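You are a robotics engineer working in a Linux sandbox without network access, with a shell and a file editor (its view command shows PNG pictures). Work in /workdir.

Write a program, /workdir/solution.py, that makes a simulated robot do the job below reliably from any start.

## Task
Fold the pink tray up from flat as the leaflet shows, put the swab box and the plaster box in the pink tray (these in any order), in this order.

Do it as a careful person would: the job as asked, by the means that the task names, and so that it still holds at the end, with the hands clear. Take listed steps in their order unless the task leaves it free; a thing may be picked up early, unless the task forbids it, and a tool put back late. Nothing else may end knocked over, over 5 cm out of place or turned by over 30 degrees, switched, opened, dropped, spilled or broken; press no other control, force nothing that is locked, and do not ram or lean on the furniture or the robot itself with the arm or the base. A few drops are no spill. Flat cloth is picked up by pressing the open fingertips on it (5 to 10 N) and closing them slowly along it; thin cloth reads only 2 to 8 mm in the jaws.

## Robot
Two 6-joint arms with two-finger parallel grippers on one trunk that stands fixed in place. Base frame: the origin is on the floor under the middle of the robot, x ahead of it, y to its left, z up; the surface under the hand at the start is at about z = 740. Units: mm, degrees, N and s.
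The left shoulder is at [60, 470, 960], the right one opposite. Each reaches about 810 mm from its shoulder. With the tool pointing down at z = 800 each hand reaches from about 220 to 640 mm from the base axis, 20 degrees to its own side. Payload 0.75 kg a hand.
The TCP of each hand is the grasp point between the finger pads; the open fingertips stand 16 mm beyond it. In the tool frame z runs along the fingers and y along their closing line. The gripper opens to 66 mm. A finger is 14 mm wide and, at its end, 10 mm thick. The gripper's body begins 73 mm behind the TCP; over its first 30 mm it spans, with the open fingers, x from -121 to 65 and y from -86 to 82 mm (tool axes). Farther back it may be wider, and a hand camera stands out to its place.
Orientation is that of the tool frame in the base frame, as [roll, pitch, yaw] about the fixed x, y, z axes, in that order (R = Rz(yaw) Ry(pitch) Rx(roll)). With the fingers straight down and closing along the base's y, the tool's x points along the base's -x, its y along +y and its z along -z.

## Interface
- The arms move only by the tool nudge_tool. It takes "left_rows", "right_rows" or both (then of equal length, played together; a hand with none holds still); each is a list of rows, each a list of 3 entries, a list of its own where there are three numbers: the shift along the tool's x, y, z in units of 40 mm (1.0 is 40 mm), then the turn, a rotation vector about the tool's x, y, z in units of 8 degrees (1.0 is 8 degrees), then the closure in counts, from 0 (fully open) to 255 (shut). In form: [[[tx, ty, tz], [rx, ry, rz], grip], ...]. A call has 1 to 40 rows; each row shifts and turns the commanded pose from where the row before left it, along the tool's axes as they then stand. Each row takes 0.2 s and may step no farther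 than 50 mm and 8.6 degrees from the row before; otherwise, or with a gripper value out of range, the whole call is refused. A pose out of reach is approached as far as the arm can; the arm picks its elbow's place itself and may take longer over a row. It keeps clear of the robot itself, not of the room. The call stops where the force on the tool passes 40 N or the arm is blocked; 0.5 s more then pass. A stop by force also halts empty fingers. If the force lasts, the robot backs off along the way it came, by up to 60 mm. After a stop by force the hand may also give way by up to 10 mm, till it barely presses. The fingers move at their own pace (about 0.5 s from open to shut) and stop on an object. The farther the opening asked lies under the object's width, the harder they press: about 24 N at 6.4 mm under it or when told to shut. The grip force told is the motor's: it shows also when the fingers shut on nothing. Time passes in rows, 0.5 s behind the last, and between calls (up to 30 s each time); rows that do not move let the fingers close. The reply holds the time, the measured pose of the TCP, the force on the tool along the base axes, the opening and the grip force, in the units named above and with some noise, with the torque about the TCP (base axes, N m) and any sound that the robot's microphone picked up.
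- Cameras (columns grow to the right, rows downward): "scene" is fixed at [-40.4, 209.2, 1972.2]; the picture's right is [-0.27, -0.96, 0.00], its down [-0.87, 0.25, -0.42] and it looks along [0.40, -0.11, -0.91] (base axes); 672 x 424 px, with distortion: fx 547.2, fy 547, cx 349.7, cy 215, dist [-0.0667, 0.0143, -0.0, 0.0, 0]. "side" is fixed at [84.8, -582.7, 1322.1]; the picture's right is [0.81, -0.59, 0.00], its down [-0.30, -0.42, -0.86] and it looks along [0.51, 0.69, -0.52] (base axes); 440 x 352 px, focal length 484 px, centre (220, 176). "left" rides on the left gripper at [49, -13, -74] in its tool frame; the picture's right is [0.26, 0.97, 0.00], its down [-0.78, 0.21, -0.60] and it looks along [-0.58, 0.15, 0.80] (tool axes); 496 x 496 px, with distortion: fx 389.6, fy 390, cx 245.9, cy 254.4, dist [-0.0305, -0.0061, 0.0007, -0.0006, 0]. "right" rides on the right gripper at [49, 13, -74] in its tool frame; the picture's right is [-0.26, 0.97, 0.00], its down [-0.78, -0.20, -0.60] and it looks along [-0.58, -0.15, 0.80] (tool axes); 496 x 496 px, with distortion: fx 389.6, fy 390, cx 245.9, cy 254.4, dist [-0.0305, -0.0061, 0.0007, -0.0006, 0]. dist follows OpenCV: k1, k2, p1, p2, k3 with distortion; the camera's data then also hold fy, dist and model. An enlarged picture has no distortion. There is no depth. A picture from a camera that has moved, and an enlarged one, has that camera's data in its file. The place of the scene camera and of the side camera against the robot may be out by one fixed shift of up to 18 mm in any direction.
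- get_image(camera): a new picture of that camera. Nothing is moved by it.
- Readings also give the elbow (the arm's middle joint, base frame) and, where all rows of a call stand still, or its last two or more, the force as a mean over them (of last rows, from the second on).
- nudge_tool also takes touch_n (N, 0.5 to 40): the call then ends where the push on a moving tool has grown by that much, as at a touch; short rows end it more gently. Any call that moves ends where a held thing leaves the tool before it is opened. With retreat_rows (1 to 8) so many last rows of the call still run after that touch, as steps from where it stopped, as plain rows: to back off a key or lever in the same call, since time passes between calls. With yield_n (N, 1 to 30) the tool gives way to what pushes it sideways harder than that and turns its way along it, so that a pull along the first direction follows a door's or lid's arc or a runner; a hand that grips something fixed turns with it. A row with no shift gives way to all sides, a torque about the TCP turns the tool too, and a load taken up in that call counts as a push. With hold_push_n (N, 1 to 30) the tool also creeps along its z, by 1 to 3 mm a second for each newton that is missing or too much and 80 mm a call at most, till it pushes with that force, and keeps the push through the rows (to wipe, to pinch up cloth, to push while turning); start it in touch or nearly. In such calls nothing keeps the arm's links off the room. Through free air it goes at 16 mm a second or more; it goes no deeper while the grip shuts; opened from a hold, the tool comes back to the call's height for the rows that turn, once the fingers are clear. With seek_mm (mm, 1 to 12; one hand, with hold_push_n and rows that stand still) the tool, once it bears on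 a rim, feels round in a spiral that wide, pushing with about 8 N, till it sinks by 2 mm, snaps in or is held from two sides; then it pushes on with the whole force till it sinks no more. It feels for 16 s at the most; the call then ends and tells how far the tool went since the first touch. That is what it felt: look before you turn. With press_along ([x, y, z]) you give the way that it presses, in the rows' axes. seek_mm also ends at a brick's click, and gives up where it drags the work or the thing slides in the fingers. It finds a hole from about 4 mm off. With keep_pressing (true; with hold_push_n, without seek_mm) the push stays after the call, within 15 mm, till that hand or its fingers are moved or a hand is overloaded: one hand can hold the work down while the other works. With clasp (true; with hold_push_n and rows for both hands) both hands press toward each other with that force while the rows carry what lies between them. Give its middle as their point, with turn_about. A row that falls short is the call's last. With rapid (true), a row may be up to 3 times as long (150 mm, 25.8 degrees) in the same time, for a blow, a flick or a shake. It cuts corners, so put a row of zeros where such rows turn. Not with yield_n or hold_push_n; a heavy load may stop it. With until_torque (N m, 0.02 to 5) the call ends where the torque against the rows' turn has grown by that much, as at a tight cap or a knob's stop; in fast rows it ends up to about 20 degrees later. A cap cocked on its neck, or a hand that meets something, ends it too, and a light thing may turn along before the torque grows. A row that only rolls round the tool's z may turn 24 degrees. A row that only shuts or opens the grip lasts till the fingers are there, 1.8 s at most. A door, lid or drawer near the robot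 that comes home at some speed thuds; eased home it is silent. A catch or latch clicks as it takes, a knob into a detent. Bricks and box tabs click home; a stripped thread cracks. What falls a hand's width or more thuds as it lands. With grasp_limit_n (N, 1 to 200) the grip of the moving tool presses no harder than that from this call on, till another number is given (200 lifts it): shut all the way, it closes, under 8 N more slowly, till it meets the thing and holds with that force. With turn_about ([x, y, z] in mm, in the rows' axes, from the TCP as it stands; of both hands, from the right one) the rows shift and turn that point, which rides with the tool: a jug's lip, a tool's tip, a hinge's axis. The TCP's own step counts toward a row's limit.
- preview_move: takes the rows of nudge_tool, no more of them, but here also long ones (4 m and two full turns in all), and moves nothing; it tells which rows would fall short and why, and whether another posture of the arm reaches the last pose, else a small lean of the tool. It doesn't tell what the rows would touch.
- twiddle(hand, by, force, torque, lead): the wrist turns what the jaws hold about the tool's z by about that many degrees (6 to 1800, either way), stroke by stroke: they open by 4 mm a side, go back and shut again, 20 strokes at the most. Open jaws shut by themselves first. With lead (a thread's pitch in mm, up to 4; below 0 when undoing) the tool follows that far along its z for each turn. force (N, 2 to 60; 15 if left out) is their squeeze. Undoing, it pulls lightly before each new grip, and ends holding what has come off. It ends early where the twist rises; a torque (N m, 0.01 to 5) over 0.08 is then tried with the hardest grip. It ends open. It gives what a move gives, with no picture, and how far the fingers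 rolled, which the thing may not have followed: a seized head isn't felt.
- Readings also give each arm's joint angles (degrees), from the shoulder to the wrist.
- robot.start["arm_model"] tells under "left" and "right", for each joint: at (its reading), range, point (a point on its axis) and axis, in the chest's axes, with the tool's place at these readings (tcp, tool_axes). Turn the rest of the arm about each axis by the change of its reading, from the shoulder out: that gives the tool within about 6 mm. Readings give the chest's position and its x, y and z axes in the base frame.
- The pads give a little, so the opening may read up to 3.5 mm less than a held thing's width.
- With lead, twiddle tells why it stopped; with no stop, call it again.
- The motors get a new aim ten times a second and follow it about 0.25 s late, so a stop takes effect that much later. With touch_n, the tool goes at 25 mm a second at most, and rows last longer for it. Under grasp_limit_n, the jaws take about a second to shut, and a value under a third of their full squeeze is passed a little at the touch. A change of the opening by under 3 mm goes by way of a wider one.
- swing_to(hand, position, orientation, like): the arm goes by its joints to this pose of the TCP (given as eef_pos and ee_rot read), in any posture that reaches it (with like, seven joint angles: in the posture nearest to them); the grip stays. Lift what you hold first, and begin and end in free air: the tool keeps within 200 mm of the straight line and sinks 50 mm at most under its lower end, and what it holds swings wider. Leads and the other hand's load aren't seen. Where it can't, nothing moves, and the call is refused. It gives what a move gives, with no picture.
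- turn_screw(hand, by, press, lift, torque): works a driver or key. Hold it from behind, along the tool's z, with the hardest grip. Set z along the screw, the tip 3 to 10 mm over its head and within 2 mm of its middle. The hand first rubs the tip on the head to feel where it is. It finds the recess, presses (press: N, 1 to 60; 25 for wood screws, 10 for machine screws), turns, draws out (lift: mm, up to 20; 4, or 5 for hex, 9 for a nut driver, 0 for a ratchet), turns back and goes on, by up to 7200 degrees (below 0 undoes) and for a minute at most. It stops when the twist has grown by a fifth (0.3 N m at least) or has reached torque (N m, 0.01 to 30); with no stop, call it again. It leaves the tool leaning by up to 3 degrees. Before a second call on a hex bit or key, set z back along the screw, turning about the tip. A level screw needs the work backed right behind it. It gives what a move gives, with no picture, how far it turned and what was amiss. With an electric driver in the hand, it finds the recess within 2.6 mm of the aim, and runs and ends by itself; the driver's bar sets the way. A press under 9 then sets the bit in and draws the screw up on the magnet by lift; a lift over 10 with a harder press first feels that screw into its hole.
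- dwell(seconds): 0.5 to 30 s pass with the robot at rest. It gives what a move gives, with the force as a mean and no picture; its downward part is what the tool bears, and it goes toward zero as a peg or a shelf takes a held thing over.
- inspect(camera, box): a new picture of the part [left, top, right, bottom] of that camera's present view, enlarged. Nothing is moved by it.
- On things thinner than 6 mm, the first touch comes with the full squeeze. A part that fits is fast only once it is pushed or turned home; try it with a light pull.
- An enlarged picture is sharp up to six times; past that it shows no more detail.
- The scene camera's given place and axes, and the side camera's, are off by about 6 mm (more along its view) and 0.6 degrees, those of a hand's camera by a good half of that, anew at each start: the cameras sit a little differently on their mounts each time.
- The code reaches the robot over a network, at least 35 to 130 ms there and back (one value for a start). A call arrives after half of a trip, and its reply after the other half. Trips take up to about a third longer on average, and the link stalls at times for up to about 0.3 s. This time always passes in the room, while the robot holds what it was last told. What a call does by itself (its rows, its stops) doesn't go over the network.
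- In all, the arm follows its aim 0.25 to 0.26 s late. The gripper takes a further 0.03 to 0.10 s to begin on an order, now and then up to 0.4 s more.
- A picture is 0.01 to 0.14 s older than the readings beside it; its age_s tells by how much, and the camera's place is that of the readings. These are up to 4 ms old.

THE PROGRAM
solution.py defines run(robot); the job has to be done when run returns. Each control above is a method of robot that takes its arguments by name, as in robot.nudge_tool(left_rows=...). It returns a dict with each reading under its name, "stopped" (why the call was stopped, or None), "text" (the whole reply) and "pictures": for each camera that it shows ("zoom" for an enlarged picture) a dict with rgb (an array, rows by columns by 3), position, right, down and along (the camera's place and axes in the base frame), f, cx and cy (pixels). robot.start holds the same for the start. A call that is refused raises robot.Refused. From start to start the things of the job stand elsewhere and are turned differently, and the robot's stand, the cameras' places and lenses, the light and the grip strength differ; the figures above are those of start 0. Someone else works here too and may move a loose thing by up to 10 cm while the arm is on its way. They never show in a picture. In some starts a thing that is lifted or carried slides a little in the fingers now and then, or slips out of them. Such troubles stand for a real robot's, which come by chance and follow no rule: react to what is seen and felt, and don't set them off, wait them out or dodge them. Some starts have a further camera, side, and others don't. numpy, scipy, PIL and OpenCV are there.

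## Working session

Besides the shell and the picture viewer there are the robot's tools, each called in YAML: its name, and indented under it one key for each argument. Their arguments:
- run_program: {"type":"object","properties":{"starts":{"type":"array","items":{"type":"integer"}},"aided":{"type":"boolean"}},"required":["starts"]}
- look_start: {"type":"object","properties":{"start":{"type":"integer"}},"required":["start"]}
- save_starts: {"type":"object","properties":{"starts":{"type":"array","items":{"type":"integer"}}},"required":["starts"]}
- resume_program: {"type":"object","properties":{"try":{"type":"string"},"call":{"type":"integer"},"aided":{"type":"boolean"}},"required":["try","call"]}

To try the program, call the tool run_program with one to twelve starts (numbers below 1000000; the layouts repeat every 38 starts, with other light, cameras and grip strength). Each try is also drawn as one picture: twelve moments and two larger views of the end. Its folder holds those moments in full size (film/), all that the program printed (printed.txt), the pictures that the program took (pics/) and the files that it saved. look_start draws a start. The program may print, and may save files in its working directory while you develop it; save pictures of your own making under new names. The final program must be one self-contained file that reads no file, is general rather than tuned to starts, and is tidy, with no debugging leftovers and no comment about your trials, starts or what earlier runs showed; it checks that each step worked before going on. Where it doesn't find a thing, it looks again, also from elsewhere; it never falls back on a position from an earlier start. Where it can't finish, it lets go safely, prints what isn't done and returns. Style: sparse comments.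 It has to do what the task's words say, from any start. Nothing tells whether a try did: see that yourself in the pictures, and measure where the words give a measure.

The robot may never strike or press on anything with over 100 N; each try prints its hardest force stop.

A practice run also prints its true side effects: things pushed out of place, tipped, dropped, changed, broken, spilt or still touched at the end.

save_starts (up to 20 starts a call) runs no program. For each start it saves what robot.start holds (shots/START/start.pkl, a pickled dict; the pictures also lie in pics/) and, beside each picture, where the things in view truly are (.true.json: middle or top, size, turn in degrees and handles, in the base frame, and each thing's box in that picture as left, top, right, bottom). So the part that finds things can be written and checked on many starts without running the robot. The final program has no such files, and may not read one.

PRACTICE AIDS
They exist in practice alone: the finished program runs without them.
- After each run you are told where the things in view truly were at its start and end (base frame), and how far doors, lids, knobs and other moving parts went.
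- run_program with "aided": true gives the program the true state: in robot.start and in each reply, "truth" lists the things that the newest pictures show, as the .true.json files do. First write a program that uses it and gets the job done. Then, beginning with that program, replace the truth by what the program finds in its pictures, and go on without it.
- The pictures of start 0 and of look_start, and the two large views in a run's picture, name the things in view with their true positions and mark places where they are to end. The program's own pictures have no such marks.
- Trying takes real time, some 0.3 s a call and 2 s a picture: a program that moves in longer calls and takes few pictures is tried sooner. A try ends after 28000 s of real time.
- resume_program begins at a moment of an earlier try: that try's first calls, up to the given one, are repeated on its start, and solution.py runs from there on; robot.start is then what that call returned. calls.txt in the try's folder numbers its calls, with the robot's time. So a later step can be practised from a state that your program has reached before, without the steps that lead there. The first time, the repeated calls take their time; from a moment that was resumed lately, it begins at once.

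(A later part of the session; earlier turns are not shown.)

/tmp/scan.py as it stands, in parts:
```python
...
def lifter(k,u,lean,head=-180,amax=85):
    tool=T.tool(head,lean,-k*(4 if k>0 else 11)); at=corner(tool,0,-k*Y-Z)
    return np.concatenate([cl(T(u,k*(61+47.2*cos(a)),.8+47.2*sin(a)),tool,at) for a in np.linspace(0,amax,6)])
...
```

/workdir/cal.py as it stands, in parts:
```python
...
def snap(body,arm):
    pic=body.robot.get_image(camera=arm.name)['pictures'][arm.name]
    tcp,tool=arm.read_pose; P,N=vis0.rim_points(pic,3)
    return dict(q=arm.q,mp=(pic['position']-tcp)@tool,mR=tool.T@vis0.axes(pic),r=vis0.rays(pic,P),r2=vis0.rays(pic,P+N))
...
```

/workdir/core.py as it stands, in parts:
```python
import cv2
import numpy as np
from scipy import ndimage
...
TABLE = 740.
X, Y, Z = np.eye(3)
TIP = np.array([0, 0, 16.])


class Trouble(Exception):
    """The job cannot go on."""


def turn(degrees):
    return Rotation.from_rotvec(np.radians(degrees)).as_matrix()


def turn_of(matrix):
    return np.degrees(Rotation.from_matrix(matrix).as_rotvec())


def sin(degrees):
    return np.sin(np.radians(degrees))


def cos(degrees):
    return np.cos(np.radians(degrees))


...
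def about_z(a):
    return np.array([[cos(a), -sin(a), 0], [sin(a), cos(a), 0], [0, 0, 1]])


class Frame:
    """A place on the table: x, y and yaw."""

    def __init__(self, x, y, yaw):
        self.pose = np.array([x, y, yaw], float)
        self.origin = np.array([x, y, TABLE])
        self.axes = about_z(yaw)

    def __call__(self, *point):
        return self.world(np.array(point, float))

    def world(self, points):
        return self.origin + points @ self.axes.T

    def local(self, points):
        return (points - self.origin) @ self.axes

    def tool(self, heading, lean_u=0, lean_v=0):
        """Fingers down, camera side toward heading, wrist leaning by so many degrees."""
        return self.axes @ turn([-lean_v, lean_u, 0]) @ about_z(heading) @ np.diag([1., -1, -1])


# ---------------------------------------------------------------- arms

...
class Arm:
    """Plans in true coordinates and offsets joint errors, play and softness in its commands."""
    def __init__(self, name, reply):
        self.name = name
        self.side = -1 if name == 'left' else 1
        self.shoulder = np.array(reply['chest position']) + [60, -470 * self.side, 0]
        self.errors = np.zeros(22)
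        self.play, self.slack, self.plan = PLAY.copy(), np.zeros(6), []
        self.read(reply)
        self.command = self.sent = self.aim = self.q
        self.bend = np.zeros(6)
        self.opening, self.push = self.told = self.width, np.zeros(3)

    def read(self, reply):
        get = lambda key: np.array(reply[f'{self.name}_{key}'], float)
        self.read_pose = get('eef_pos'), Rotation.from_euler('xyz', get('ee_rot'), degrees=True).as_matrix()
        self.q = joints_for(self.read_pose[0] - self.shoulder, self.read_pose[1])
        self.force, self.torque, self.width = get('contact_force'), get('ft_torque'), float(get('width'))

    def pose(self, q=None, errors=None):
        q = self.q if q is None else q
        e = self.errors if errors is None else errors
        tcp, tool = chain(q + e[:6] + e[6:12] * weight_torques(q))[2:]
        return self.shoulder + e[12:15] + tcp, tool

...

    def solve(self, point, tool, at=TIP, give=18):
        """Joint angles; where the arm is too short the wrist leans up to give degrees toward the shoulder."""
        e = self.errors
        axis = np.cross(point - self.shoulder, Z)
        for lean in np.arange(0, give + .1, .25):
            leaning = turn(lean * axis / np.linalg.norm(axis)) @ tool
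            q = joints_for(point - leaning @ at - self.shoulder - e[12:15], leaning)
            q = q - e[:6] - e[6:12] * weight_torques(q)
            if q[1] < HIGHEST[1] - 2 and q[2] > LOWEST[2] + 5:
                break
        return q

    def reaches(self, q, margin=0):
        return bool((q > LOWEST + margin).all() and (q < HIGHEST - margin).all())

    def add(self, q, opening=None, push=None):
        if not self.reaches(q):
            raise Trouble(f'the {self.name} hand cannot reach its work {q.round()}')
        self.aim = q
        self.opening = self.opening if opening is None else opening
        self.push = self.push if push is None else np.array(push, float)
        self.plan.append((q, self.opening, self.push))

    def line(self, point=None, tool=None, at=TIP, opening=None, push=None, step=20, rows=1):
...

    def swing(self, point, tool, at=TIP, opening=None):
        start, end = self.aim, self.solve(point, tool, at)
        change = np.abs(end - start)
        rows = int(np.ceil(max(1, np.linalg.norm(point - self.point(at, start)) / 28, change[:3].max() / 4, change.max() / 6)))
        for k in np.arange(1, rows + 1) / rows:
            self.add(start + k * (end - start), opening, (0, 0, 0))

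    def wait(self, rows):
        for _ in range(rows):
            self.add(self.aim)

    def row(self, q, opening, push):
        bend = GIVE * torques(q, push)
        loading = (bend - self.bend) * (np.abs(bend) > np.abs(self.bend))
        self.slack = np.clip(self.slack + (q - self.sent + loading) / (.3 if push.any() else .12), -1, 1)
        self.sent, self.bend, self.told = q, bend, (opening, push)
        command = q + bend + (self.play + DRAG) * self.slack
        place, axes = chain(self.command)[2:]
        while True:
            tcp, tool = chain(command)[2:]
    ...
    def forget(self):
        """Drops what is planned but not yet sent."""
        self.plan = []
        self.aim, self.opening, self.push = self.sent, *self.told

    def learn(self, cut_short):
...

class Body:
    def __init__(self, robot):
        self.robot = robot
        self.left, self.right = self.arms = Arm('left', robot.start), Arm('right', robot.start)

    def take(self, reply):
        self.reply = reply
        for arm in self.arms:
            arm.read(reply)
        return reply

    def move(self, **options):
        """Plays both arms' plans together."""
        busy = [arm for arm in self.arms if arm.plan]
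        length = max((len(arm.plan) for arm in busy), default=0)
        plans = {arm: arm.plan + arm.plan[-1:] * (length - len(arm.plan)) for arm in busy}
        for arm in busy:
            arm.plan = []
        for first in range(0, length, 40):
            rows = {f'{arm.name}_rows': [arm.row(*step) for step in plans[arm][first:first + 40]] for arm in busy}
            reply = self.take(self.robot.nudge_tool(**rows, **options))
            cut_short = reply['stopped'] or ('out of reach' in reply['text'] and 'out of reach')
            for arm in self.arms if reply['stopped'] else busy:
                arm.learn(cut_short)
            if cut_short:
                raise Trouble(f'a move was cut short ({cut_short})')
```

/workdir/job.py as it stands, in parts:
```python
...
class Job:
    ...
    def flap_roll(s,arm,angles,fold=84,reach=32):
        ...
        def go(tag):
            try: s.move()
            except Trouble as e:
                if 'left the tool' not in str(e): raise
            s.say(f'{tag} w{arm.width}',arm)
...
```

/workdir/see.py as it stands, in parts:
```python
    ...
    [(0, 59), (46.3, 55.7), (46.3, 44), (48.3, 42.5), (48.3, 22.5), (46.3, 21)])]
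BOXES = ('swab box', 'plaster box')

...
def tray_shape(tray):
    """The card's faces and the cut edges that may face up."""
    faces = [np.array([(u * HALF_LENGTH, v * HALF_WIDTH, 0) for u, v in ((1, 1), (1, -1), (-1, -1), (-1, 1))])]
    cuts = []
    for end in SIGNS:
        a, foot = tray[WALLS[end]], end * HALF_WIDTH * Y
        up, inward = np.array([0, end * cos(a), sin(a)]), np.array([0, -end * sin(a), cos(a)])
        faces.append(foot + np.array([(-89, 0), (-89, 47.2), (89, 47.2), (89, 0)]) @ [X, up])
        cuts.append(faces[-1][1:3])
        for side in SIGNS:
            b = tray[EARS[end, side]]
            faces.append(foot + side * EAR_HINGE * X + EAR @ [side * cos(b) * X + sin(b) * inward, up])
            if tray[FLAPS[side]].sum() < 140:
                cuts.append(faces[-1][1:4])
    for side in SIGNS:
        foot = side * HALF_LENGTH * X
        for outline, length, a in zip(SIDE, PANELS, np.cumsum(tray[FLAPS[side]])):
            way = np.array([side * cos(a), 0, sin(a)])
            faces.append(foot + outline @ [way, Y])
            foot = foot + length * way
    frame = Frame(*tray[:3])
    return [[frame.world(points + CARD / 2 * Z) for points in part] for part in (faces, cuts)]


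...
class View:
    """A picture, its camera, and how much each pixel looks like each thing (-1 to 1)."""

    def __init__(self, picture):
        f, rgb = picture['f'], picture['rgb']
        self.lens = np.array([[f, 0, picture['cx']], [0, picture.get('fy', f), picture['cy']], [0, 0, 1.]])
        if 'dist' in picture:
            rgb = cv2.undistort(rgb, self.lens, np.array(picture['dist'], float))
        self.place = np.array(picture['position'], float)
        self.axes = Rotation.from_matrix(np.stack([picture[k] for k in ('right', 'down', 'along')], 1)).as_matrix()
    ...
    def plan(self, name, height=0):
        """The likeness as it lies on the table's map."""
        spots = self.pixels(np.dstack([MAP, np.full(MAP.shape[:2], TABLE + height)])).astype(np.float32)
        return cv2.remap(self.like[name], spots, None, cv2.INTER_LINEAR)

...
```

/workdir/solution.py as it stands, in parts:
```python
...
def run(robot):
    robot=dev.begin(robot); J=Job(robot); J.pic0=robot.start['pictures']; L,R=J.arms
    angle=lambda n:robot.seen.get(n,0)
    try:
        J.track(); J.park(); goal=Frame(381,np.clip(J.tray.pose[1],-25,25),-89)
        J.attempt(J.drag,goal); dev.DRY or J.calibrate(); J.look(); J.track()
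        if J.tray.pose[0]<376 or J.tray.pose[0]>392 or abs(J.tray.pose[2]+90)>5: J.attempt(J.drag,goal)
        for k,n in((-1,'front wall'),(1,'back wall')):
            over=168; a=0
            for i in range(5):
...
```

View /workdir/view/m.png

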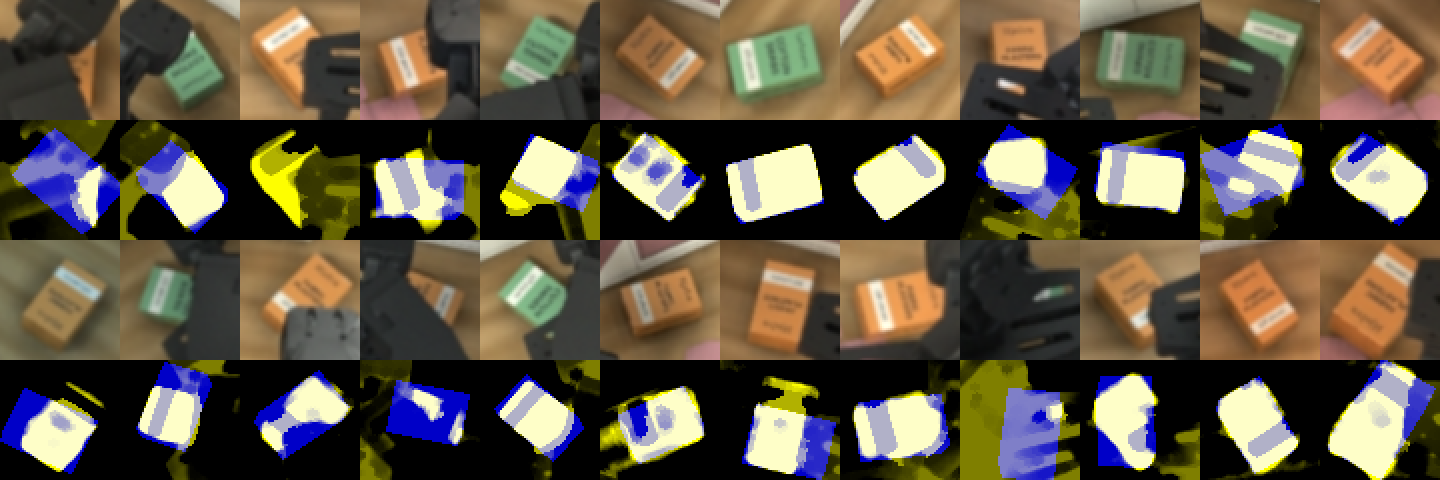

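```bash
cd /workdir && mkdir -p src && python - <<'EOF'
s=open('core.py').read()
s=s.replace("import cv2\n",'"""Folds the pink tray from its flat blank and packs the two boxes into it."""\nimport itertools\n\nimport cv2\n',1)
s=s.replace("TIP = np.array([0, 0, 16.])\n","TCP, TIP = 0 * Z, 16 * Z\nSIGNS = (-1, 1)\n")
s=s.replace('"""The job cannot go on."""','"""A step cannot go on."""')
old=s[s.index("class Frame:"):s.index("# ---------------------------------------------------------------- arms")]
s=s.replace(old,'''def unit(vector):
    return vector / np.linalg.norm(vector)


class Frame:
    """A place on the table with axes u and v. Side -1 mirrors u, so that one stroke serves both arms."""

    def __init__(self, pose, side=1):
        self.pose, self.side = np.array(pose[:3], float), side
        self.origin = np.array([pose[0], pose[1], TABLE])
        self.axes = about_z(pose[2]) * [side, 1, 1]

    def __call__(self, *point):
        return self.world(np.array(point, float))

    def world(self, points):
        return self.origin + points @ self.axes.T

    def local(self, points):
        return (points - self.origin) @ self.axes

    def tool(self, heading, lean_u=0, lean_v=0):
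        """Fingers down, camera side toward heading, wrist leaning by so many degrees."""
        return self.axes @ turn([-lean_v, lean_u, 0]) @ about_z(heading) * [1, -self.side, -1]


def corner(tool, toward=-Z):
    """The corner or edge of the shut fingertips that lies farthest toward a direction."""
    return TIP + np.clip(toward @ tool * 30, -1, 1) * [6.5, 8.5, 0]


''')
s=s.replace("self.errors = np.zeros(22)","self.gaze = np.array(reply['pictures'][name]['along'])\n        self.errors = np.zeros(21)")
s=s.replace("        self.read(reply)\n        self.command","        self.read(reply)\n        self.gaze = self.gaze @ self.read_pose[1]\n        self.command")
s=s.replace("axis = np.cross(point - self.shoulder, Z)","axis = unit(np.cross(point - self.shoulder, Z))").replace("turn(lean * axis / np.linalg.norm(axis))","turn(lean * axis)")
s=s.replace("np.arange(0, give + .1, .25)","np.arange(0, give + .1, .25)").replace("at=TIP, give=18","at=TIP, give=22")
s=s.replace("f'the {self.name} hand cannot reach its work {q.round()}'","f'the {self.name} hand cannot reach its work'")
old=s[s.index("    def swing("):s.index("    def wait(")]
s=s.replace(old,'''    def swing(self, point, tool, at=TIP, opening=None):
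        """A quick straight move through free air; the hand turns the way its joints allow."""
        start, first, last = self.point(at, self.aim), self.aim, self.solve(point, tool, at)
        change = np.abs(last - first)
        rows = int(np.ceil(max(1, np.linalg.norm(point - start) / 28, change[:3].max() / 4, change.max() / 6)))
        for k in np.arange(1, rows + 1) / rows:
            between = self.pose(first + k * (last - first))[1]
            self.add(self.solve(start + k * (point - start), between, at), opening, 0 * Z)

    def rise(self, height, step=15):
        point = self.point(q=self.aim)
        if self.push.any():
            point = self.point()
            self.line(point, push=self.push * Z, rows=2)
            self.line(point + Z, push=0 * Z, rows=3)
        if point[2] < TABLE + height:
            self.line(np.r_[point[:2], TABLE + height], step=step)

''')
old=s[s.index("class Body:"):]
s=s.replace(old,'''class Body:
    def __init__(self, robot):
        self.robot, self.clicks = robot, 0
        self.arms = Arm('left', robot.start), Arm('right', robot.start)

    def on(self, side):
        return self.arms[int(side > 0)]

    def call(self, control, **arguments):
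        try:
            reply = getattr(self.robot, control)(**arguments)
        except self.robot.Refused as refusal:
            raise Trouble(f'{control} was refused ({refusal})')
        self.clicks += sum(line.count('click') for line in reply['text'].splitlines() if line.startswith('heard'))
        return reply

    def move(self):
        """Plays both arms' plans together."""
        busy = [arm for arm in self.arms if arm.plan]
        length = max((len(arm.plan) for arm in busy), default=0)
        plans = {arm: arm.plan + arm.plan[-1:] * (length - len(arm.plan)) for arm in busy}
        for arm in busy:
            arm.plan = []
        for first in range(0, length, 40):
            rows = {f'{arm.name}_rows': [arm.row(*step) for step in plans[arm][first:first + 40]] for arm in busy}
            reply = self.call('nudge_tool', **rows)
            cut_short = reply['stopped'] or ('out of reach' in reply['text'] and 'out of reach')
            for arm in self.arms:
                arm.read(reply)
                if reply['stopped'] or arm in busy:
                    arm.learn(cut_short)
            if cut_short:
                raise Trouble(f'a move was cut short ({cut_short})')
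''')
open('src/a_core.py','w').write(s)
EOF
cat > src/b_see.py <<'EOF'
# ---------------------------------------------------------------- shapes

CARD, WALL = 1.6, 47.2
HALF_LENGTH, HALF_WIDTH, EAR_HINGE, INSIDE = 90.8, 61., 88.4, 85.
PANELS = np.array([46.9, 4.8, 46.3])
EAR = np.array([(0, 2.5), (0, 45.6), (32.6, 43.6), (57.5, 30), (57.5, 6.3), (53.6, 2.5)])
FLAP = [np.array(half + [(r, -v) for r, v in half[::-1]]) for half in (
    [(0, 62.5), (46.9, 62.5)], [(0, 60), (4.8, 59)],
    [(0, 59), (46.3, 55.7), (46.3, 44), (48.3, 42.5), (48.3, 22.5), (46.3, 21)])]
QUARTER = np.array([(0, 108.2), (89, 108.2), (89, 106.6), (121, 104.6), (145.9, 91), (145.9, 67.3), (142, 63.5),
                    (138.7, 63.5), (138.7, 59), (188.8, 55.7), (188.8, 44.5), (190.8, 42.5), (190.8, 22.5),
                    (188.8, 20.5), (188.8, 0)])
SLOT = np.array([(84.8, 19.7), (84.8, 45.4), (88.5, 45.4), (88.5, 19.7), (84.8, 19.7)])
OUTLINE = np.concatenate([np.stack([loop[:-1], loop[1:]], 1) for u in SIGNS for v in SIGNS
                          for loop in ((QUARTER * [u, v])[::u * v], (SLOT * [u, v])[::u * v])])
SQUARE = np.array([(1, 1, 0), (1, -1, 0), (-1, -1, 0), (-1, 1, 0)])

# A tray is x, y, yaw and its hinges; ends are -1 (front) and 1 (back), sides -1 (left) and 1 (right).
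WALLS = {-1: 3, 1: 4}
EARS = {(-1, -1): 5, (-1, 1): 6, (1, -1): 7, (1, 1): 8}
FLAPS = {-1: [9, 10, 11], 1: [12, 13, 14]}
LEAST = np.r_[[-np.inf] * 3, 0, 0, [-50] * 4, np.zeros(6)]
FLAP_STATES = [(a, 2 * a, 0) for a in range(0, 22, 2)] + [
    (30, 50, 5), (30, 70, 30), (50, 55, 10), (50, 80, 45), (70, 60, 15), (70, 90, 45), (85, 95, 55), (88, 55, 123),
    (90, 86, 94)]

# A box is x, y, yaw and its size as it lies.
BOXES = ('swab box', 'plaster box')
SIZES = [(54, 86, 36), (36, 86, 54), (36, 54, 86)]


def tray_shape(tray):
    """The card's faces and the cut edges that may face up."""
    faces, cuts = [SQUARE * [HALF_LENGTH, HALF_WIDTH, 0]], []
    for end in SIGNS:
        a, foot = tray[WALLS[end]], end * HALF_WIDTH * Y
        up, inward = np.array([0, end * cos(a), sin(a)]), np.array([0, -end * sin(a), cos(a)])
        faces.append(foot + np.array([(-89, 0), (-89, WALL), (89, WALL), (89, 0)]) @ [X, up])
        cuts.append(faces[-1][1:3])
        for side in SIGNS:
            b = tray[EARS[end, side]]
            faces.append(foot + side * EAR_HINGE * X + EAR @ [side * cos(b) * X + sin(b) * inward, up])
            if tray[FLAPS[side]].sum() < 140:
                cuts.append(faces[-1][1:4])
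    for side in SIGNS:
        foot = side * HALF_LENGTH * X
        for outline, length, a in zip(FLAP, PANELS, np.cumsum(tray[FLAPS[side]])):
            way = np.array([side * cos(a), 0, sin(a)])
            faces.append(foot + outline @ [way, Y])
            foot = foot + length * way
    frame = Frame(tray)
    return [[frame.world(points + CARD / 2 * Z) for points in part] for part in (faces, cuts)]


def box_shape(box):
    low = Frame(box).world(SQUARE * box[3:] / 2)
    top = low + box[5] * Z
    return [top] + [np.array([low[i - 1], low[i], top[i], top[i - 1]]) for i in range(4)], []


def footprint(box, margin=0):
    grid = np.array(list(itertools.product(np.linspace(-1, 1, 5), np.linspace(-1, 1, 7), [0])))
    return Frame(box).world(grid * (box[3:] / 2 + margin))


def flap_edge(angles):
    """How far the free edge of a side flap lies out from its foot, and how high."""
    return PANELS @ cos(np.cumsum(angles)), PANELS @ sin(np.cumsum(angles))


# ---------------------------------------------------------------- pictures

WOOD = np.array([.22, -.39], np.float32)
TINTS = {'wood': (0, 0), 'tray': (.11, .43), 'swab box': (-.53, .12), 'plaster box': (.19, -.22),
         'grey': (-.22, .39), 'yellow': (-.08, -.6)}
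CELL = 4
MAP = np.stack(np.meshgrid(np.arange(180., 720, CELL), np.arange(-480., 481, CELL), [TABLE], indexing='ij'), 3)[:, :, 0]


def blur(image, sigma):
    return cv2.GaussianBlur(image.astype(np.float32), (0, 0), sigma)


def distance_to(mask):
    return cv2.distanceTransform(np.uint8(mask == 0), cv2.DIST_L2, 3)


class View:
    """A picture, its camera, and how much each pixel looks like each thing (-1 to 1)."""

    def __init__(self, picture, shift=0):
        f, rgb = picture['f'], picture['rgb']
        self.lens = np.array([[f, 0, picture['cx']], [0, picture.get('fy', f), picture['cy']], [0, 0, 1.]])
        if 'dist' in picture:
            rgb = cv2.undistort(rgb, self.lens, np.array(picture['dist'], float))
        self.place = np.array(picture['position'], float) + shift
        self.axes = Rotation.from_matrix(np.stack([picture[k] for k in ('right', 'down', 'along')], 1)).as_matrix()
        self.scale = f * abs(self.axes[2, 2]) / (self.place[2] - TABLE)
        self.image = blur(rgb, .8) + 3
        tint, light = np.log(self.image[..., ::2] / self.image[..., 1:2]), self.image.mean(2)
        wood, bright = WOOD, 80
        for _ in range(4):
            near = (np.linalg.norm(tint[::4, ::4] - wood, axis=2) < .2) & (light[::4, ::4] > 35)
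            if near.sum() > 200:
                wood, bright = np.median(tint[::4, ::4][near], 0), np.median(light[::4, ::4][near])
        tint, light = tint - wood, light / bright
        far = np.array([np.hypot(tint[..., 0] - red, tint[..., 1] - blue) for red, blue in TINTS.values()])
        sure = np.clip(light * 6 - 1.8, 0, 1)
        self.like = {name: sure * np.clip(10 * (np.delete(far, i, 0).min(0) - far[i]), -1, 1)
                     for i, name in enumerate(TINTS)}
        white = (tint[..., 1] > .12) & (tint[..., 0] < -.04) & (light > 1.1)
        gap = cv2.getStructuringElement(cv2.MORPH_ELLIPSE, (2 * int(1.5 + 3 * self.scale) + 1,) * 2)
        for name in BOXES:
            colour = blur(self.like[name], 2 * self.scale) > .6
            self.like[name][white & (distance_to(colour) < 26 * self.scale)] = .4
            self.like[name] = cv2.morphologyEx(self.like[name], cv2.MORPH_CLOSE, gap)
            self.like['tray'][colour] = 0
        self.strange = (far[0] > .25) | (light < .35)
        grey = rgb.mean(2)
        self.rough = np.minimum(blur(np.abs(blur(grey, .6) - blur(grey, 1.6)), 1.2) / bright / .06, 1)

    def pixels(self, points):
        seen = (points - self.place) @ self.axes @ self.lens.T
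        return seen[..., :2] / np.maximum(seen[..., 2:], 1)

    def sample(self, image, points):
        return ndimage.map_coordinates(image, np.moveaxis(self.pixels(points), -1, 0)[::-1], order=0)

    def on_card(self, pixels):
        rays = np.c_[pixels, np.ones(len(pixels))] @ np.linalg.inv(self.lens).T @ self.axes.T
        return self.place + rays * (TABLE + CARD - self.place[2]) / np.minimum(rays[:, 2:], -1e-3)

    def masks(self, shape):
        faces, cuts = ([np.round(self.pixels(points).clip(-9e3, 9e3) * 16).astype(np.int32) for points in part]
                       for part in shape)
        inside, edges = np.zeros((2, *self.rough.shape), np.uint8)
        for face in faces:
            cv2.fillPoly(inside, [face], 1, shift=4)
        cv2.polylines(edges, cuts, False, 1, shift=4)
        return inside, edges

    def score(self, name, shape):
        inside, edges = self.masks(shape)
        return sum(cv2.mean(image, mask)[0] * cv2.countNonZero(mask) * weight
                   for image, mask, weight in ((self.like[name], inside, 1), (self.rough, edges, 6)))

    def match(self, name, shape):
        """Near 1 where the thing's colour fills a shape and ends with it."""
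        away, like = distance_to(self.masks(shape)[0]) / self.scale, self.like[name]
        inside, around = like[away == 0], like[(away > 4) & (away < 20)]
        return (inside.sum() - 2 * (around > .6).sum()) / max(np.abs(inside).sum(), .4 * inside.size, 99)

    def peaks(self, name, height, width):
        """Where on the table a thing's colour lies thickest, best first."""
        heap = blur(self.sample(self.like[name], MAP + height * Z).clip(0), width / CELL)
        for _ in range(3):
            spot = MAP[np.unravel_index(heap.argmax(), heap.shape)]
            heap[np.linalg.norm(MAP - spot, axis=2) < 4 * width] = 0
            yield spot[:2]

    def rim(self):
        """Pixels where card meets wood, and the outward direction at each."""
        card = ndimage.binary_opening(self.like['tray'] > 0, iterations=2)
        loops = cv2.findContours(np.uint8(card), cv2.RETR_LIST, cv2.CHAIN_APPROX_NONE)[0]
        spots = np.concatenate([np.zeros((0, 2), int)] + [loop[::3, 0] for loop in loops if len(loop) > 25])
        spots = spots[((spots > 6) & (spots < np.array(card.shape[::-1]) - 7)).all(1)]
        out = -np.stack(np.gradient(blur(card, 2))[::-1], 2)[spots[:, 1], spots[:, 0]]
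        out /= np.linalg.norm(out, axis=1, keepdims=True) + 1e-9
        steps = np.arange(-6, 6.1, .5)
        across = np.moveaxis(spots[:, None] + steps[:, None] * out[:, None], 2, 0)[::-1]
        wood = ndimage.map_coordinates(np.float32(~self.strange), across, order=0)[:, 16:].mean(1) > .45
        fall = np.maximum(-np.diff(ndimage.map_coordinates(self.image[..., 2], across, order=1)), 0)
        fall = fall ** 2 * (np.abs(np.arange(24) - 3 - fall[:, 3:-5].argmax(1)[:, None]) <= 3)
        offset = fall @ (steps[:-1] + .25) / (fall.sum(1) + 1e-9)
        return (spots + offset[:, None] * out)[wood], out[wood]


class HandView(View):
    def __init__(self, picture, arm):
        super().__init__(picture)
        tcp, tool = arm.read_pose
        self.arm, self.q, self.mount = arm, arm.q, ((self.place - tcp) @ tool, tool.T @ self.axes)
        self.aim(arm.errors)

    def aim(self, errors):
        tcp, tool = self.arm.pose(self.q, errors)
        self.place, self.axes = tcp + tool @ (self.mount[0] + errors[15:18]), tool @ self.mount[1] @ turn(errors[18:])
        return self


def climb(score, guess, reach, scans=()):
    """The best state near a guess; scans give whole ranges to try as well."""
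    best = np.array(guess, float)
    top = score(best)

    def attempt(index, values):
        nonlocal best, top
        for value in values:
            trial = best.copy()
            trial[index] = value
            worth = score(trial)
            if worth > top:
                best, top = trial, worth

    for shrink in 1, .7, .5, .3, .2, .12, .06:
        for index, values in scans if shrink > .4 else ():
            attempt(index, values)
        for index in np.flatnonzero(reach):
            attempt(index, best[index] + np.array([-1, -.4, .4, 1]) * reach[index] * shrink)
    return best


def fit_box(view, name, box, sizes=()):
    turns = [np.r_[yaw, size] for size in sizes or [box[3:]] for yaw in box[2] + np.arange(-84, 90, 12)]
    return climb(lambda box: view.score(name, box_shape(box)), box, [12, 12, 8, 0, 0, 0], [([2, 3, 4, 5], turns)])


# An arm's errors: joint offsets, sag of the joints, shift of its foot, shift and turn of its camera.
DOUBT = np.r_[[1.5] * 6, 1e-3, .12, .2, .5, .5, 1e-3, 15, 15, 4, 3, 3, 3, .4, .4, .4]


def fit_errors(arm, sights, touches):
    """The errors that bring a hand's views of the flat blank onto its outline, or None."""
    along = OUTLINE[:, 1] - OUTLINE[:, 0]
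    lengths = np.linalg.norm(along, axis=1)
    along /= lengths[:, None]
    normals = along @ [[0, 1], [-1, 0]]
    rims = [view.rim() for view, _ in sights]

    def overlap(errors):
        return sum(view.aim(errors).score('tray', tray_shape(tray)) for view, tray in sights)

    def spots(errors, step=0):
        return np.concatenate([Frame(tray).local(view.aim(errors).on_card(pixels + step * out))[:, :2]
                               for (view, tray), (pixels, out) in zip(sights, rims)])

    def misses(errors):
        heights = [tcp[2] + tool[2] @ corner(tool) - TABLE - CARD for tcp, tool in (arm.pose(q, errors) for q in touches)]
        return np.r_[((spots(errors) - OUTLINE[nearest, 0]) * normals[nearest]).sum(1) / pixel, heights]

    errors = arm.errors
    if sum(len(pixels) for pixels, _ in rims) < 100:
        return None
    if not errors.any():
        errors = climb(overlap, errors, np.r_[np.zeros(5), 3, np.zeros(6), 20, 20, np.zeros(7)])
    for width in 30, 20, 14, 10, 7, 5, 3, 2, 1.5, 1, 1, 1:
        seen = spots(errors)
        out = spots(errors, 1) - seen
        size = np.linalg.norm(out, axis=1) + 1e-9
        gaps = seen[:, None] - OUTLINE[:, 0]
        gaps -= np.clip((gaps * along).sum(2), 0, lengths)[..., None] * along
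        gaps = np.linalg.norm(gaps, axis=2) + 200 * (out @ normals.T < .3 * size[:, None])
        nearest = gaps.argmin(1)
        pixel = np.maximum((out * normals[nearest]).sum(1), .3 * size)
        gaps, miss = gaps.min(1) / pixel, misses(errors)
        slopes = np.stack([(misses(errors + step) - miss) * 1e3 for step in np.diag(DOUBT) * 1e-3], 1)
        trusted = slopes.T * np.r_[1 / (1 + (gaps / width) ** 2) ** 2 / (12 * width ** 2), [2] * len(touches)]
        errors = errors - DOUBT * np.linalg.solve(trusted @ slopes + np.eye(len(DOUBT)), trusted @ miss + errors / DOUBT)
    return errors if (gaps < 2).mean() > .35 and np.abs(errors / DOUBT).max() < 6 else None


# ---------------------------------------------------------------- looking

LEVEL = (0, 0, -90)
CALIBRATION = ((0, -5, 0, 70, -30, 150), (-45, 10, -10, 70, -20, 120), (-90, 25, 0, 90, -20, 130),
               (-135, 15, 15, 60, -50, 130), (-180, 25, 0, 60, -40, 110), (-175, 5, -10, 70, 20, 120),
               (-265, 5, -5, 110, 30, 120))


class Eyes:
    """Keeps the places of the tray and the boxes, in the scene camera's frame, and matches the arms to it."""

    def __init__(self, body):
        self.body, self.shift = body, np.zeros(3)
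        self.tray, self.boxes, self.fallen = np.zeros(15), {}, set()
        self.sights, self.touches = ({arm: [] for arm in body.arms} for _ in range(2))

    def park(self, *arms):
        for arm in arms or self.body.arms:
            level = Frame(LEVEL, arm.side)
            arm.rise(110)
            arm.swing(level(400, 285, 170), level.tool(-90, 4))
        self.body.move()

    def scene(self):
        self.whole = View(self.body.call('get_image', camera='scene')['pictures']['scene'], self.shift)
        return self.whole

    def zoom(self, points):
        spots, size = self.whole.pixels(points), self.whole.rough.shape[::-1]
        low = np.clip(spots.min(0) - 8, 0, np.subtract(size, 40))
        box = np.r_[low, np.clip(spots.max(0) + 8, low + 40, size)].astype(int).tolist()
        return View(self.body.call('inspect', camera='scene', box=box)['pictures']['zoom'], self.shift)

    def from_hand(self, arm, point, tool):
        for _ in range(20):
            if arm.reaches(arm.solve(point, tool, give=12), 2):
                break
            point = point + 15 * unit((arm.shoulder - point) * [1, 1, 0])
        arm.swing(point, tool, opening=66)
        arm.wait(1)
        self.body.move()
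        return HandView(self.body.call('get_image', camera=arm.name)['pictures'][arm.name], arm)

    def peek(self, arm, target, tool, distance=185):
        """A slanting view of a place."""
        arm.rise(110)
        return self.from_hand(arm, np.maximum(target - distance * tool @ arm.gaze, [300, -999, TABLE + 125]), tool)

    def overviews(self):
        yield self.scene()
        for u, arm in itertools.product((60, 230), self.body.arms):
            level = Frame(LEVEL, arm.side)
            view = self.peek(arm, level(u, 500, 0), level.tool(-75), 280)
            self.park(arm)
            yield view

    def zoom_tray(self):
        ends = np.concatenate([SQUARE * [205, 70, 0], SQUARE * [150, 115, 0], SQUARE * [190, 100, 0] + 50 * Z])
        return self.zoom(Frame(self.tray).world(ends))

    def fit_tray(self, scans=(), slant=None):
        view = self.zoom_tray()
        axes = slant and slant.axes

        def score(state):
            if (state[:15] < LEAST).any():
                return -np.inf
            shape = tray_shape(state)
            if not slant:
                return view.score('tray', shape)
            slant.axes = axes @ turn([*state[15:], 0])
            return view.score('tray', shape) + slant.score('tray', shape)

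        # A hinge that lies flat is freed only by the scan after a stroke on it.
        reach = np.r_[6, 6, 2, 6 * (self.tray[3:] != 0), [.4 * bool(slant)] * 2]
        for index, _ in scans:
            reach[index] = 6
        self.tray = climb(score, np.r_[self.tray, 0, 0], reach, scans)[:15]
        return view.match('tray', tray_shape(self.tray)) > .7

    def find_tray(self):
        for view in self.overviews():
            self.tray[:3] = *next(view.peaks('tray', 0, 60)), -90
            self.tray = climb(lambda tray: view.score('tray', tray_shape(tray)), self.tray,
                              np.r_[40, 40, 20, np.zeros(12)], [(2, np.arange(-174, 0, 8))])
            if self.fit_tray():
                return
        raise Trouble('the tray cannot be made out')

    def follow_tray(self, scans=(), slant=None):
        self.park()
        if not self.fit_tray(scans, slant):
            self.find_tray()
            self.fit_tray(scans, slant)

    def gauge(self):
        """The blank's known size tells how far off the scene camera really is."""
        view = self.zoom_tray()
        place, ray = view.place, unit(Frame(self.tray).origin - view.place)

        def score(state):
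            view.place = place + state[15] * ray
            return view.score('tray', tray_shape(state))

        state = climb(score, np.r_[self.tray, 0], np.r_[3, 3, 1, np.zeros(12), 20])
        self.tray, self.shift = state[:15], self.shift + state[15] * ray

    def survey(self):
        """Finds the boxes, and marks in the scene picture whatever else stands about."""
        missing = list(BOXES)
        for view in self.overviews():
            for name in list(missing):
                sizes = SIZES if name in self.fallen else SIZES[:1]
                fits = [fit_box(view, name, np.r_[spot, 0, sizes[0]]) for spot in view.peaks(name, 30, 18)]
                box = max(fits, key=lambda box: view.match(name, box_shape(box)))
                near = self.zoom(Frame(box).world(SQUARE * 80 + 20 * Z)) if view is self.whole else view
                self.boxes[name] = fit_box(near, name, box, sizes)
                if near.match(name, box_shape(self.boxes[name])) > .45:
                    missing.remove(name)
            if not missing:
                break
        else:
            raise Trouble(f'the {missing[0]} cannot be found')
        known = sum(self.whole.masks(shape)[0] for shape in (tray_shape(self.tray), *map(box_shape, self.boxes.values())))
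        others = self.whole.strange & (distance_to(known) > 7 * self.whole.scale)
        self.clutter = np.uint8(ndimage.binary_opening(others, np.ones((2, 2))))

    def cluttered(self, points):
        return self.whole.sample(self.clutter, points) > 0

    def calibrate(self, closely):
        for arm in self.body.arms:
            tray, level = Frame(self.tray, arm.side), Frame(LEVEL, arm.side)
            if closely:
                views = [self.from_hand(arm, tray(*stance[3:]), tray.tool(*stance[:3])) for stance in CALIBRATION]
            else:
                views = [self.peek(arm, tray(100, 0, 0), level.tool(*stance), 160)
                         for stance in ((-20, 0, 0), (-90, 15, -5), (-170, 15, 0))]
            self.park(arm)
            sights = self.sights[arm] + [(view, self.tray.copy()) for view in views]
            errors = fit_errors(arm, sights, self.touches[arm])
            if errors is not None:
                arm.errors, self.sights[arm] = errors, sights
            elif closely:
                raise Trouble(f'the {arm.name} camera does not make out the blank')
EOF
cat > src/c_work.py <<'EOF'
# ---------------------------------------------------------------- strokes

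BENCH_X, GRIP_DEPTH, CARRY = 382, 17, 72
HAND_RIM = np.array([(-121, 0, -80), (-70, 0, -80), (65, 0, -80), (0, 86, -80), (0, -86, -80), (0, 45, -80), (0, -45, -80)])

# Outer wall, top and inner wall of a flap as it rolls over, the finger's reach along it and the jaws' slack.
ROLL = np.array([(33, 50, 11, 32, 60), (58, 50, 10, 32, 60), (80, 50, 10, 32, 60), (90, 56, 10, 32, 60),
                 (91, 78, 11, 32, 30), (91, 95, 16, 32, 12), (90, 102, 30, 33, 4), (90, 102, 45, 40, 1),
                 (89, 100, 56, 49, 0)], float)


def slope(angle):
    return np.array([cos(angle), 0, sin(angle)])


class Hands:
    def __init__(self, body, eyes):
        self.body, self.eyes, self.move = body, eyes, body.move

    def other(self, arm):
        return self.body.on(-arm.side)

    def let_go(self):
        for _ in range(4):
            try:
                for arm in self.body.arms:
                    arm.forget()
                    if arm.opening > 0 and arm.point()[2] < TABLE + 90:
                        arm.line(opening=66)
                        arm.wait(3)
                    arm.rise(90, 8)
                self.move()
                return self.eyes.park()
            except Trouble as trouble:
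                print(f'Backing off: {trouble}')
        raise Trouble('the hands do not come free')

    def press(self, arms, force, height):
        for _ in range(6):
            for arm in arms:
                at = corner(arm.pose(arm.aim)[1])
                arm.line(np.r_[arm.point(at, arm.aim)[:2], arm.point(at)[2] - .5], at=at, push=-force * Z, rows=4, step=3)
            self.move()
            if min(arm.point()[2] for arm in arms) < TABLE + height - 20:
                break
            if all(arm.force[2] > .6 * force and abs(arm.point()[2] - arm.point(q=arm.aim)[2]) < 2 for arm in arms):
                return
        raise Trouble('the fingers do not feel what they should press on')

    def slide(self, arms, start, goal, force):
        """Moves what the fingertips press on from one pose to another."""
        at = {arm: corner(arm.pose(arm.aim)[1]) for arm in arms}
        spot = {arm: Frame(start).local(arm.point(at[arm])) for arm in arms}
        load, lag = dict.fromkeys(arms, force), dict.fromkeys(arms, 0 * Z)
        steps = int(max(np.linalg.norm(Frame(goal)(*p) - Frame(start)(*p)) for p in spot.values()) / 6) + 1
        last = Frame(start)
        for k in np.r_[.2, .5, 1:steps + 1, steps, steps]:
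            frame = Frame(start[:3] + (goal[:3] - start[:3]) * k / steps)
            for arm in arms:
                way, behind = ((f(*spot[arm]) - arm.point(at[arm])) * [1, 1, 0] for f in (frame, last))
                lag[arm] = np.clip(lag[arm] + .4 * behind, -5, 5)
                load[arm] += np.clip(.5 * (1.2 * force - arm.force[2]), -5, 3)
                push = -load[arm] * Z + min(k + .5, 1.5) * .35 * force * way / (np.linalg.norm(way) + 1)
                arm.line(frame(*spot[arm]) + lag[arm], at=at[arm], push=push, rows=2)
            self.move()
            last = frame

    def drag(self, goal):
        tray, arms = self.eyes.tray, self.body.arms
        span = 52 if tray[3:].max() > 45 else 95
        for arm in arms:
            frame, tool = Frame(tray, arm.side), Frame(LEVEL, arm.side).tool(-90, 20, -8)
            arm.swing(frame(span, 0, 85), tool, corner(tool), 0)
            arm.line(frame(span, 0, 8), at=corner(tool), step=10)
        self.move()
        self.press(arms, 10, CARD)
        first = [arm.q for arm in arms]
        self.slide(arms, tray, goal, 10)
        for arm, q in zip(arms, first):
            self.eyes.touches[arm] += [q, arm.q]
        tray[:3] = goal

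    def hold(self, arm, u, v, force, *stance):
        """Pins the tray's floor; gives the tray's frame as the other arm will meet it."""
        tray = Frame(self.eyes.tray, arm.side)
        tool = tray.tool(*stance)
        at = corner(tool)
        arm.swing(tray(u, v, 85), tool, at, 0)
        arm.line(tray(u, v, 12), at=at, step=12)
        arm.line(tray(u, v, CARD), at=at, step=3)
        arm.wait(1)
        arm.line(push=-force * Z, rows=5)
        self.move()
        if arm.point(at)[2] > TABLE + 12:
            raise Trouble('the holding finger does not reach the floor')
        return Frame(tray.pose + 2.7 * unit((tray.origin - arm.shoulder) * [1, 1, 0]), -arm.side)

    def lift_edge(self, arm, edge, tool, at, start, end, preload, aside=0, brace=4):
        """Presses the shut fingers against a cut edge and carries it up; edge(angle) is its point and direction."""
        point, way = edge(start)
        out, height = unit(way * [1, 1, 0]), point[2] - TABLE
        below = min(height + 1.5, 16) * Z
        arm.swing(np.r_[point[:2], TABLE + 80] + 9 * out, tool(start), at, 0)
        self.move()
        arm.line(point - below + 9 * out + 11 * Z, at=at, step=12)
        arm.line(point - below + 6.5 * out, at=at, step=3)
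        arm.wait(1)
        self.move()
        if height < 12:
            below = (point - arm.point(at)) * Z
        arm.line(point - below, at=at, step=2, push=aside - preload * way)
        arm.wait(1)
        self.other(arm).line(push=self.other(arm).push + brace * out - .7 * aside, rows=3)
        self.move()
        for a in np.r_[start + np.arange(1, 14, 1.4), np.arange(start + 15, end, 3), end]:
            point, way = edge(a)
            arm.line(point - below, tool(a), at, push=(aside - preload * way) * np.clip((80 - a) / 45, 0, 1))
            if start < 28 and len(arm.plan) == 14:
                self.move()
        arm.wait(1)
        self.move()

    @staticmethod
    def wall_edge(tray, end, u):
        def edge(a, radius=WALL):
            way = np.array([0, end * cos(a), sin(a)])
            return tray.world([u, end * HALF_WIDTH, CARD / 2] + radius * way), tray.axes @ way
        return edge

    def lift_wall(self, arm, end, preload):
        holder = self.other(arm)
        tray = self.hold(holder, 16, 3, 19, -105, 35, -10) if end > 0 else self.hold(holder, 8, 15, 19, -60, 41, 15)
        edge = self.wall_edge(tray, end, 16 if end > 0 else 12)

        def tool(a):
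            return tray.tool(-180, np.interp(a, [30, 80], [20 if end > 0 else 12, 24]), -3 * end)

        at = corner(tool(0), -edge(0)[1] - Z)
        self.lift_edge(arm, edge, tool, at, self.eyes.tray[WALLS[end]], 72, preload, -2 * tray.axes[:, 0], 6.5)
        for a, radius in (62, 54), (48, 58), (35, 62):
            arm.line(edge(a, radius)[0], at=at, push=0 * Z, step=9)
        arm.rise(75)
        self.move()

    def fold_wall(self, arm, end, over):
        """Bends a raised wall far past upright, so that it springs back to upright."""
        tray, start = self.hold(self.other(arm), 38, -35 * end, 13, -180, 24), self.eyes.tray[WALLS[end]]
        edge, tool = self.wall_edge(tray, end, 32), tray.tool(-180, 16, -3 * end)
        at = corner(tool, -edge(0)[1] - Z)
        self.lift_edge(arm, edge, lambda a: tool, at, start, max(start + 18, 90), 2 * (start < 50))
        for a in np.linspace(95, over, 11):
            arm.line(edge(a, 33)[0] + .8 * edge(a - 90)[1], tray.tool(-180, 16, end * (a - 110) / 6), at,
                     push=np.clip((a - 100) / 6, 0, 9) * edge(a + 90)[1])
        arm.wait(1)
        self.move()
        for a in np.linspace(over, 75, 7):
            arm.line(edge(a, 33 + (over - a) / 4)[0], at=at, push=np.clip((a - 130) / 6, 0, 9) * edge(a + 90)[1])
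        arm.rise(75)
        self.move()

    def fold_ear(self, arm, end, over):
        tray, start = self.hold(self.other(arm), 48, -38 * end, 16, -180, 26), self.eyes.tray[EARS[end, arm.side]]

        def stance(a, height, gap=0):
            way = np.array([-sin(a), -end * cos(a), 0])
            tool = tray.tool(-90, 4 - 16 * way[0], np.clip(-15 * way[1], -11, 6 if end > 0 else 15))
            point = [EAR_HINGE + 42 * cos(a), end * (HALF_WIDTH - 42 * sin(a)), height] - (gap + .8) * way
            return tray.world(point), tool, corner(tool, .035 * tray.axes @ way)

        arm.swing(*stance(start, 85, 19), opening=0)
        arm.line(*stance(start, 60, 19), step=9)
        arm.line(*stance(start, 14, 16), step=6)
        self.move()
        for a in np.linspace(start, over, int((over - start) / 7) + 2):
            arm.line(*stance(a, np.interp(a, [0, 40, 90, 165], [14, 17, 17, 8])), step=5)
            if len(arm.plan) > 13:
                self.move()
        arm.wait(1)
        self.move()
        for a in np.linspace(over, 60, 9):
            arm.line(*stance(a, 9))
        arm.rise(75)
        self.move()

    def straighten(self, arm):
        tray = self.hold(self.other(arm), 45, 0, 18, -180, 22)
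        for end in 1, -1:
            tool = tray.tool(-90, 18, 4 * end)
            at = corner(tool, -end * tray.axes[:, 1]) * [1, 0, 1]
            clear = end * (HALF_WIDTH + WALL * cos(self.eyes.tray[WALLS[end]]) + 18)
            arm.swing(tray(45, clear, 75), tool, at, 0)
            arm.line(tray(45, clear, 34), at=at, step=7)
            arm.line(tray(45, 56 * end, 34), at=at, step=4)
            arm.wait(1)
            self.move()
            arm.line(tray(45, 83 * end, 34), at=at, step=7)
            arm.rise(75)
            self.move()

    def lift_flap(self, arm, preload):
        tray, rest = self.hold(self.other(arm), -5, 0, 15, -180, 24), self.eyes.tray[FLAPS[arm.side]].cumsum()

        def edge(a):
            bent = rest + [np.interp(a, [0, 30, 75], [0, 17, 27]), np.interp(a, [0, 30, 75], [0, 24, 66]), a]
            return tray(92.3 + PANELS @ cos(bent), 0, CARD / 2 + PANELS @ sin(bent)), tray.axes @ slope(bent[2])

        out, tool = tray.axes[:, 0], tray.tool(90, -4)
        at = corner(tool, -out) * [0, 1, 1]
        self.lift_edge(arm, edge, lambda a: tool, at, 0, 75 - rest[2], preload)
        arm.line(edge(58 - rest[2])[0] + 14 * out, at=at, push=0 * Z, step=5)
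        arm.rise(85)
        self.move()

    def roll_flap(self, arm):
        """One finger rolls a lifted flap over the ears, then both pinch its two walls together."""
        tray = self.hold(self.other(arm), 40, 0, 15, -180, 24)
        far, high = flap_edge(self.eyes.tray[FLAPS[arm.side]])
        foot, lead = np.array([HALF_LENGTH, 0, CARD / 2]), np.sign(-tray.axes[:, 0] @ tray.tool(90)[:, 1]) * Y

        def reach(point, lean, opening, thickness=8.5, **pace):
            arm.line(tray.world(point), tray.tool(90, lean), TIP + lead * (opening / 2 + thickness), opening, **pace)

        def move():
            try:
                self.move()
            except Trouble as trouble:
                if 'left the tool' not in str(trouble):
                    raise

        low = max(high - 12, 8)
        arm.swing(tray(HALF_LENGTH + far + 14, 0, 85), tray.tool(90, 15), TIP + 8.5 * lead, 0)
        self.move()
        reach([HALF_LENGTH + far + 14, 0, low], 15, 0, step=7)
        reach([HALF_LENGTH + far - 4, 0, low], 15, 0, step=4)
        self.move()
        radius, first = np.hypot(far, high), np.degrees(np.arctan2(high, far))
        for k in np.linspace(0, 1, 12)[1:]:
            lean, edge = 15 - 17 * k, (radius + k * (min(radius, 83) - radius)) * slope(first + 4 + k * (58 - first))
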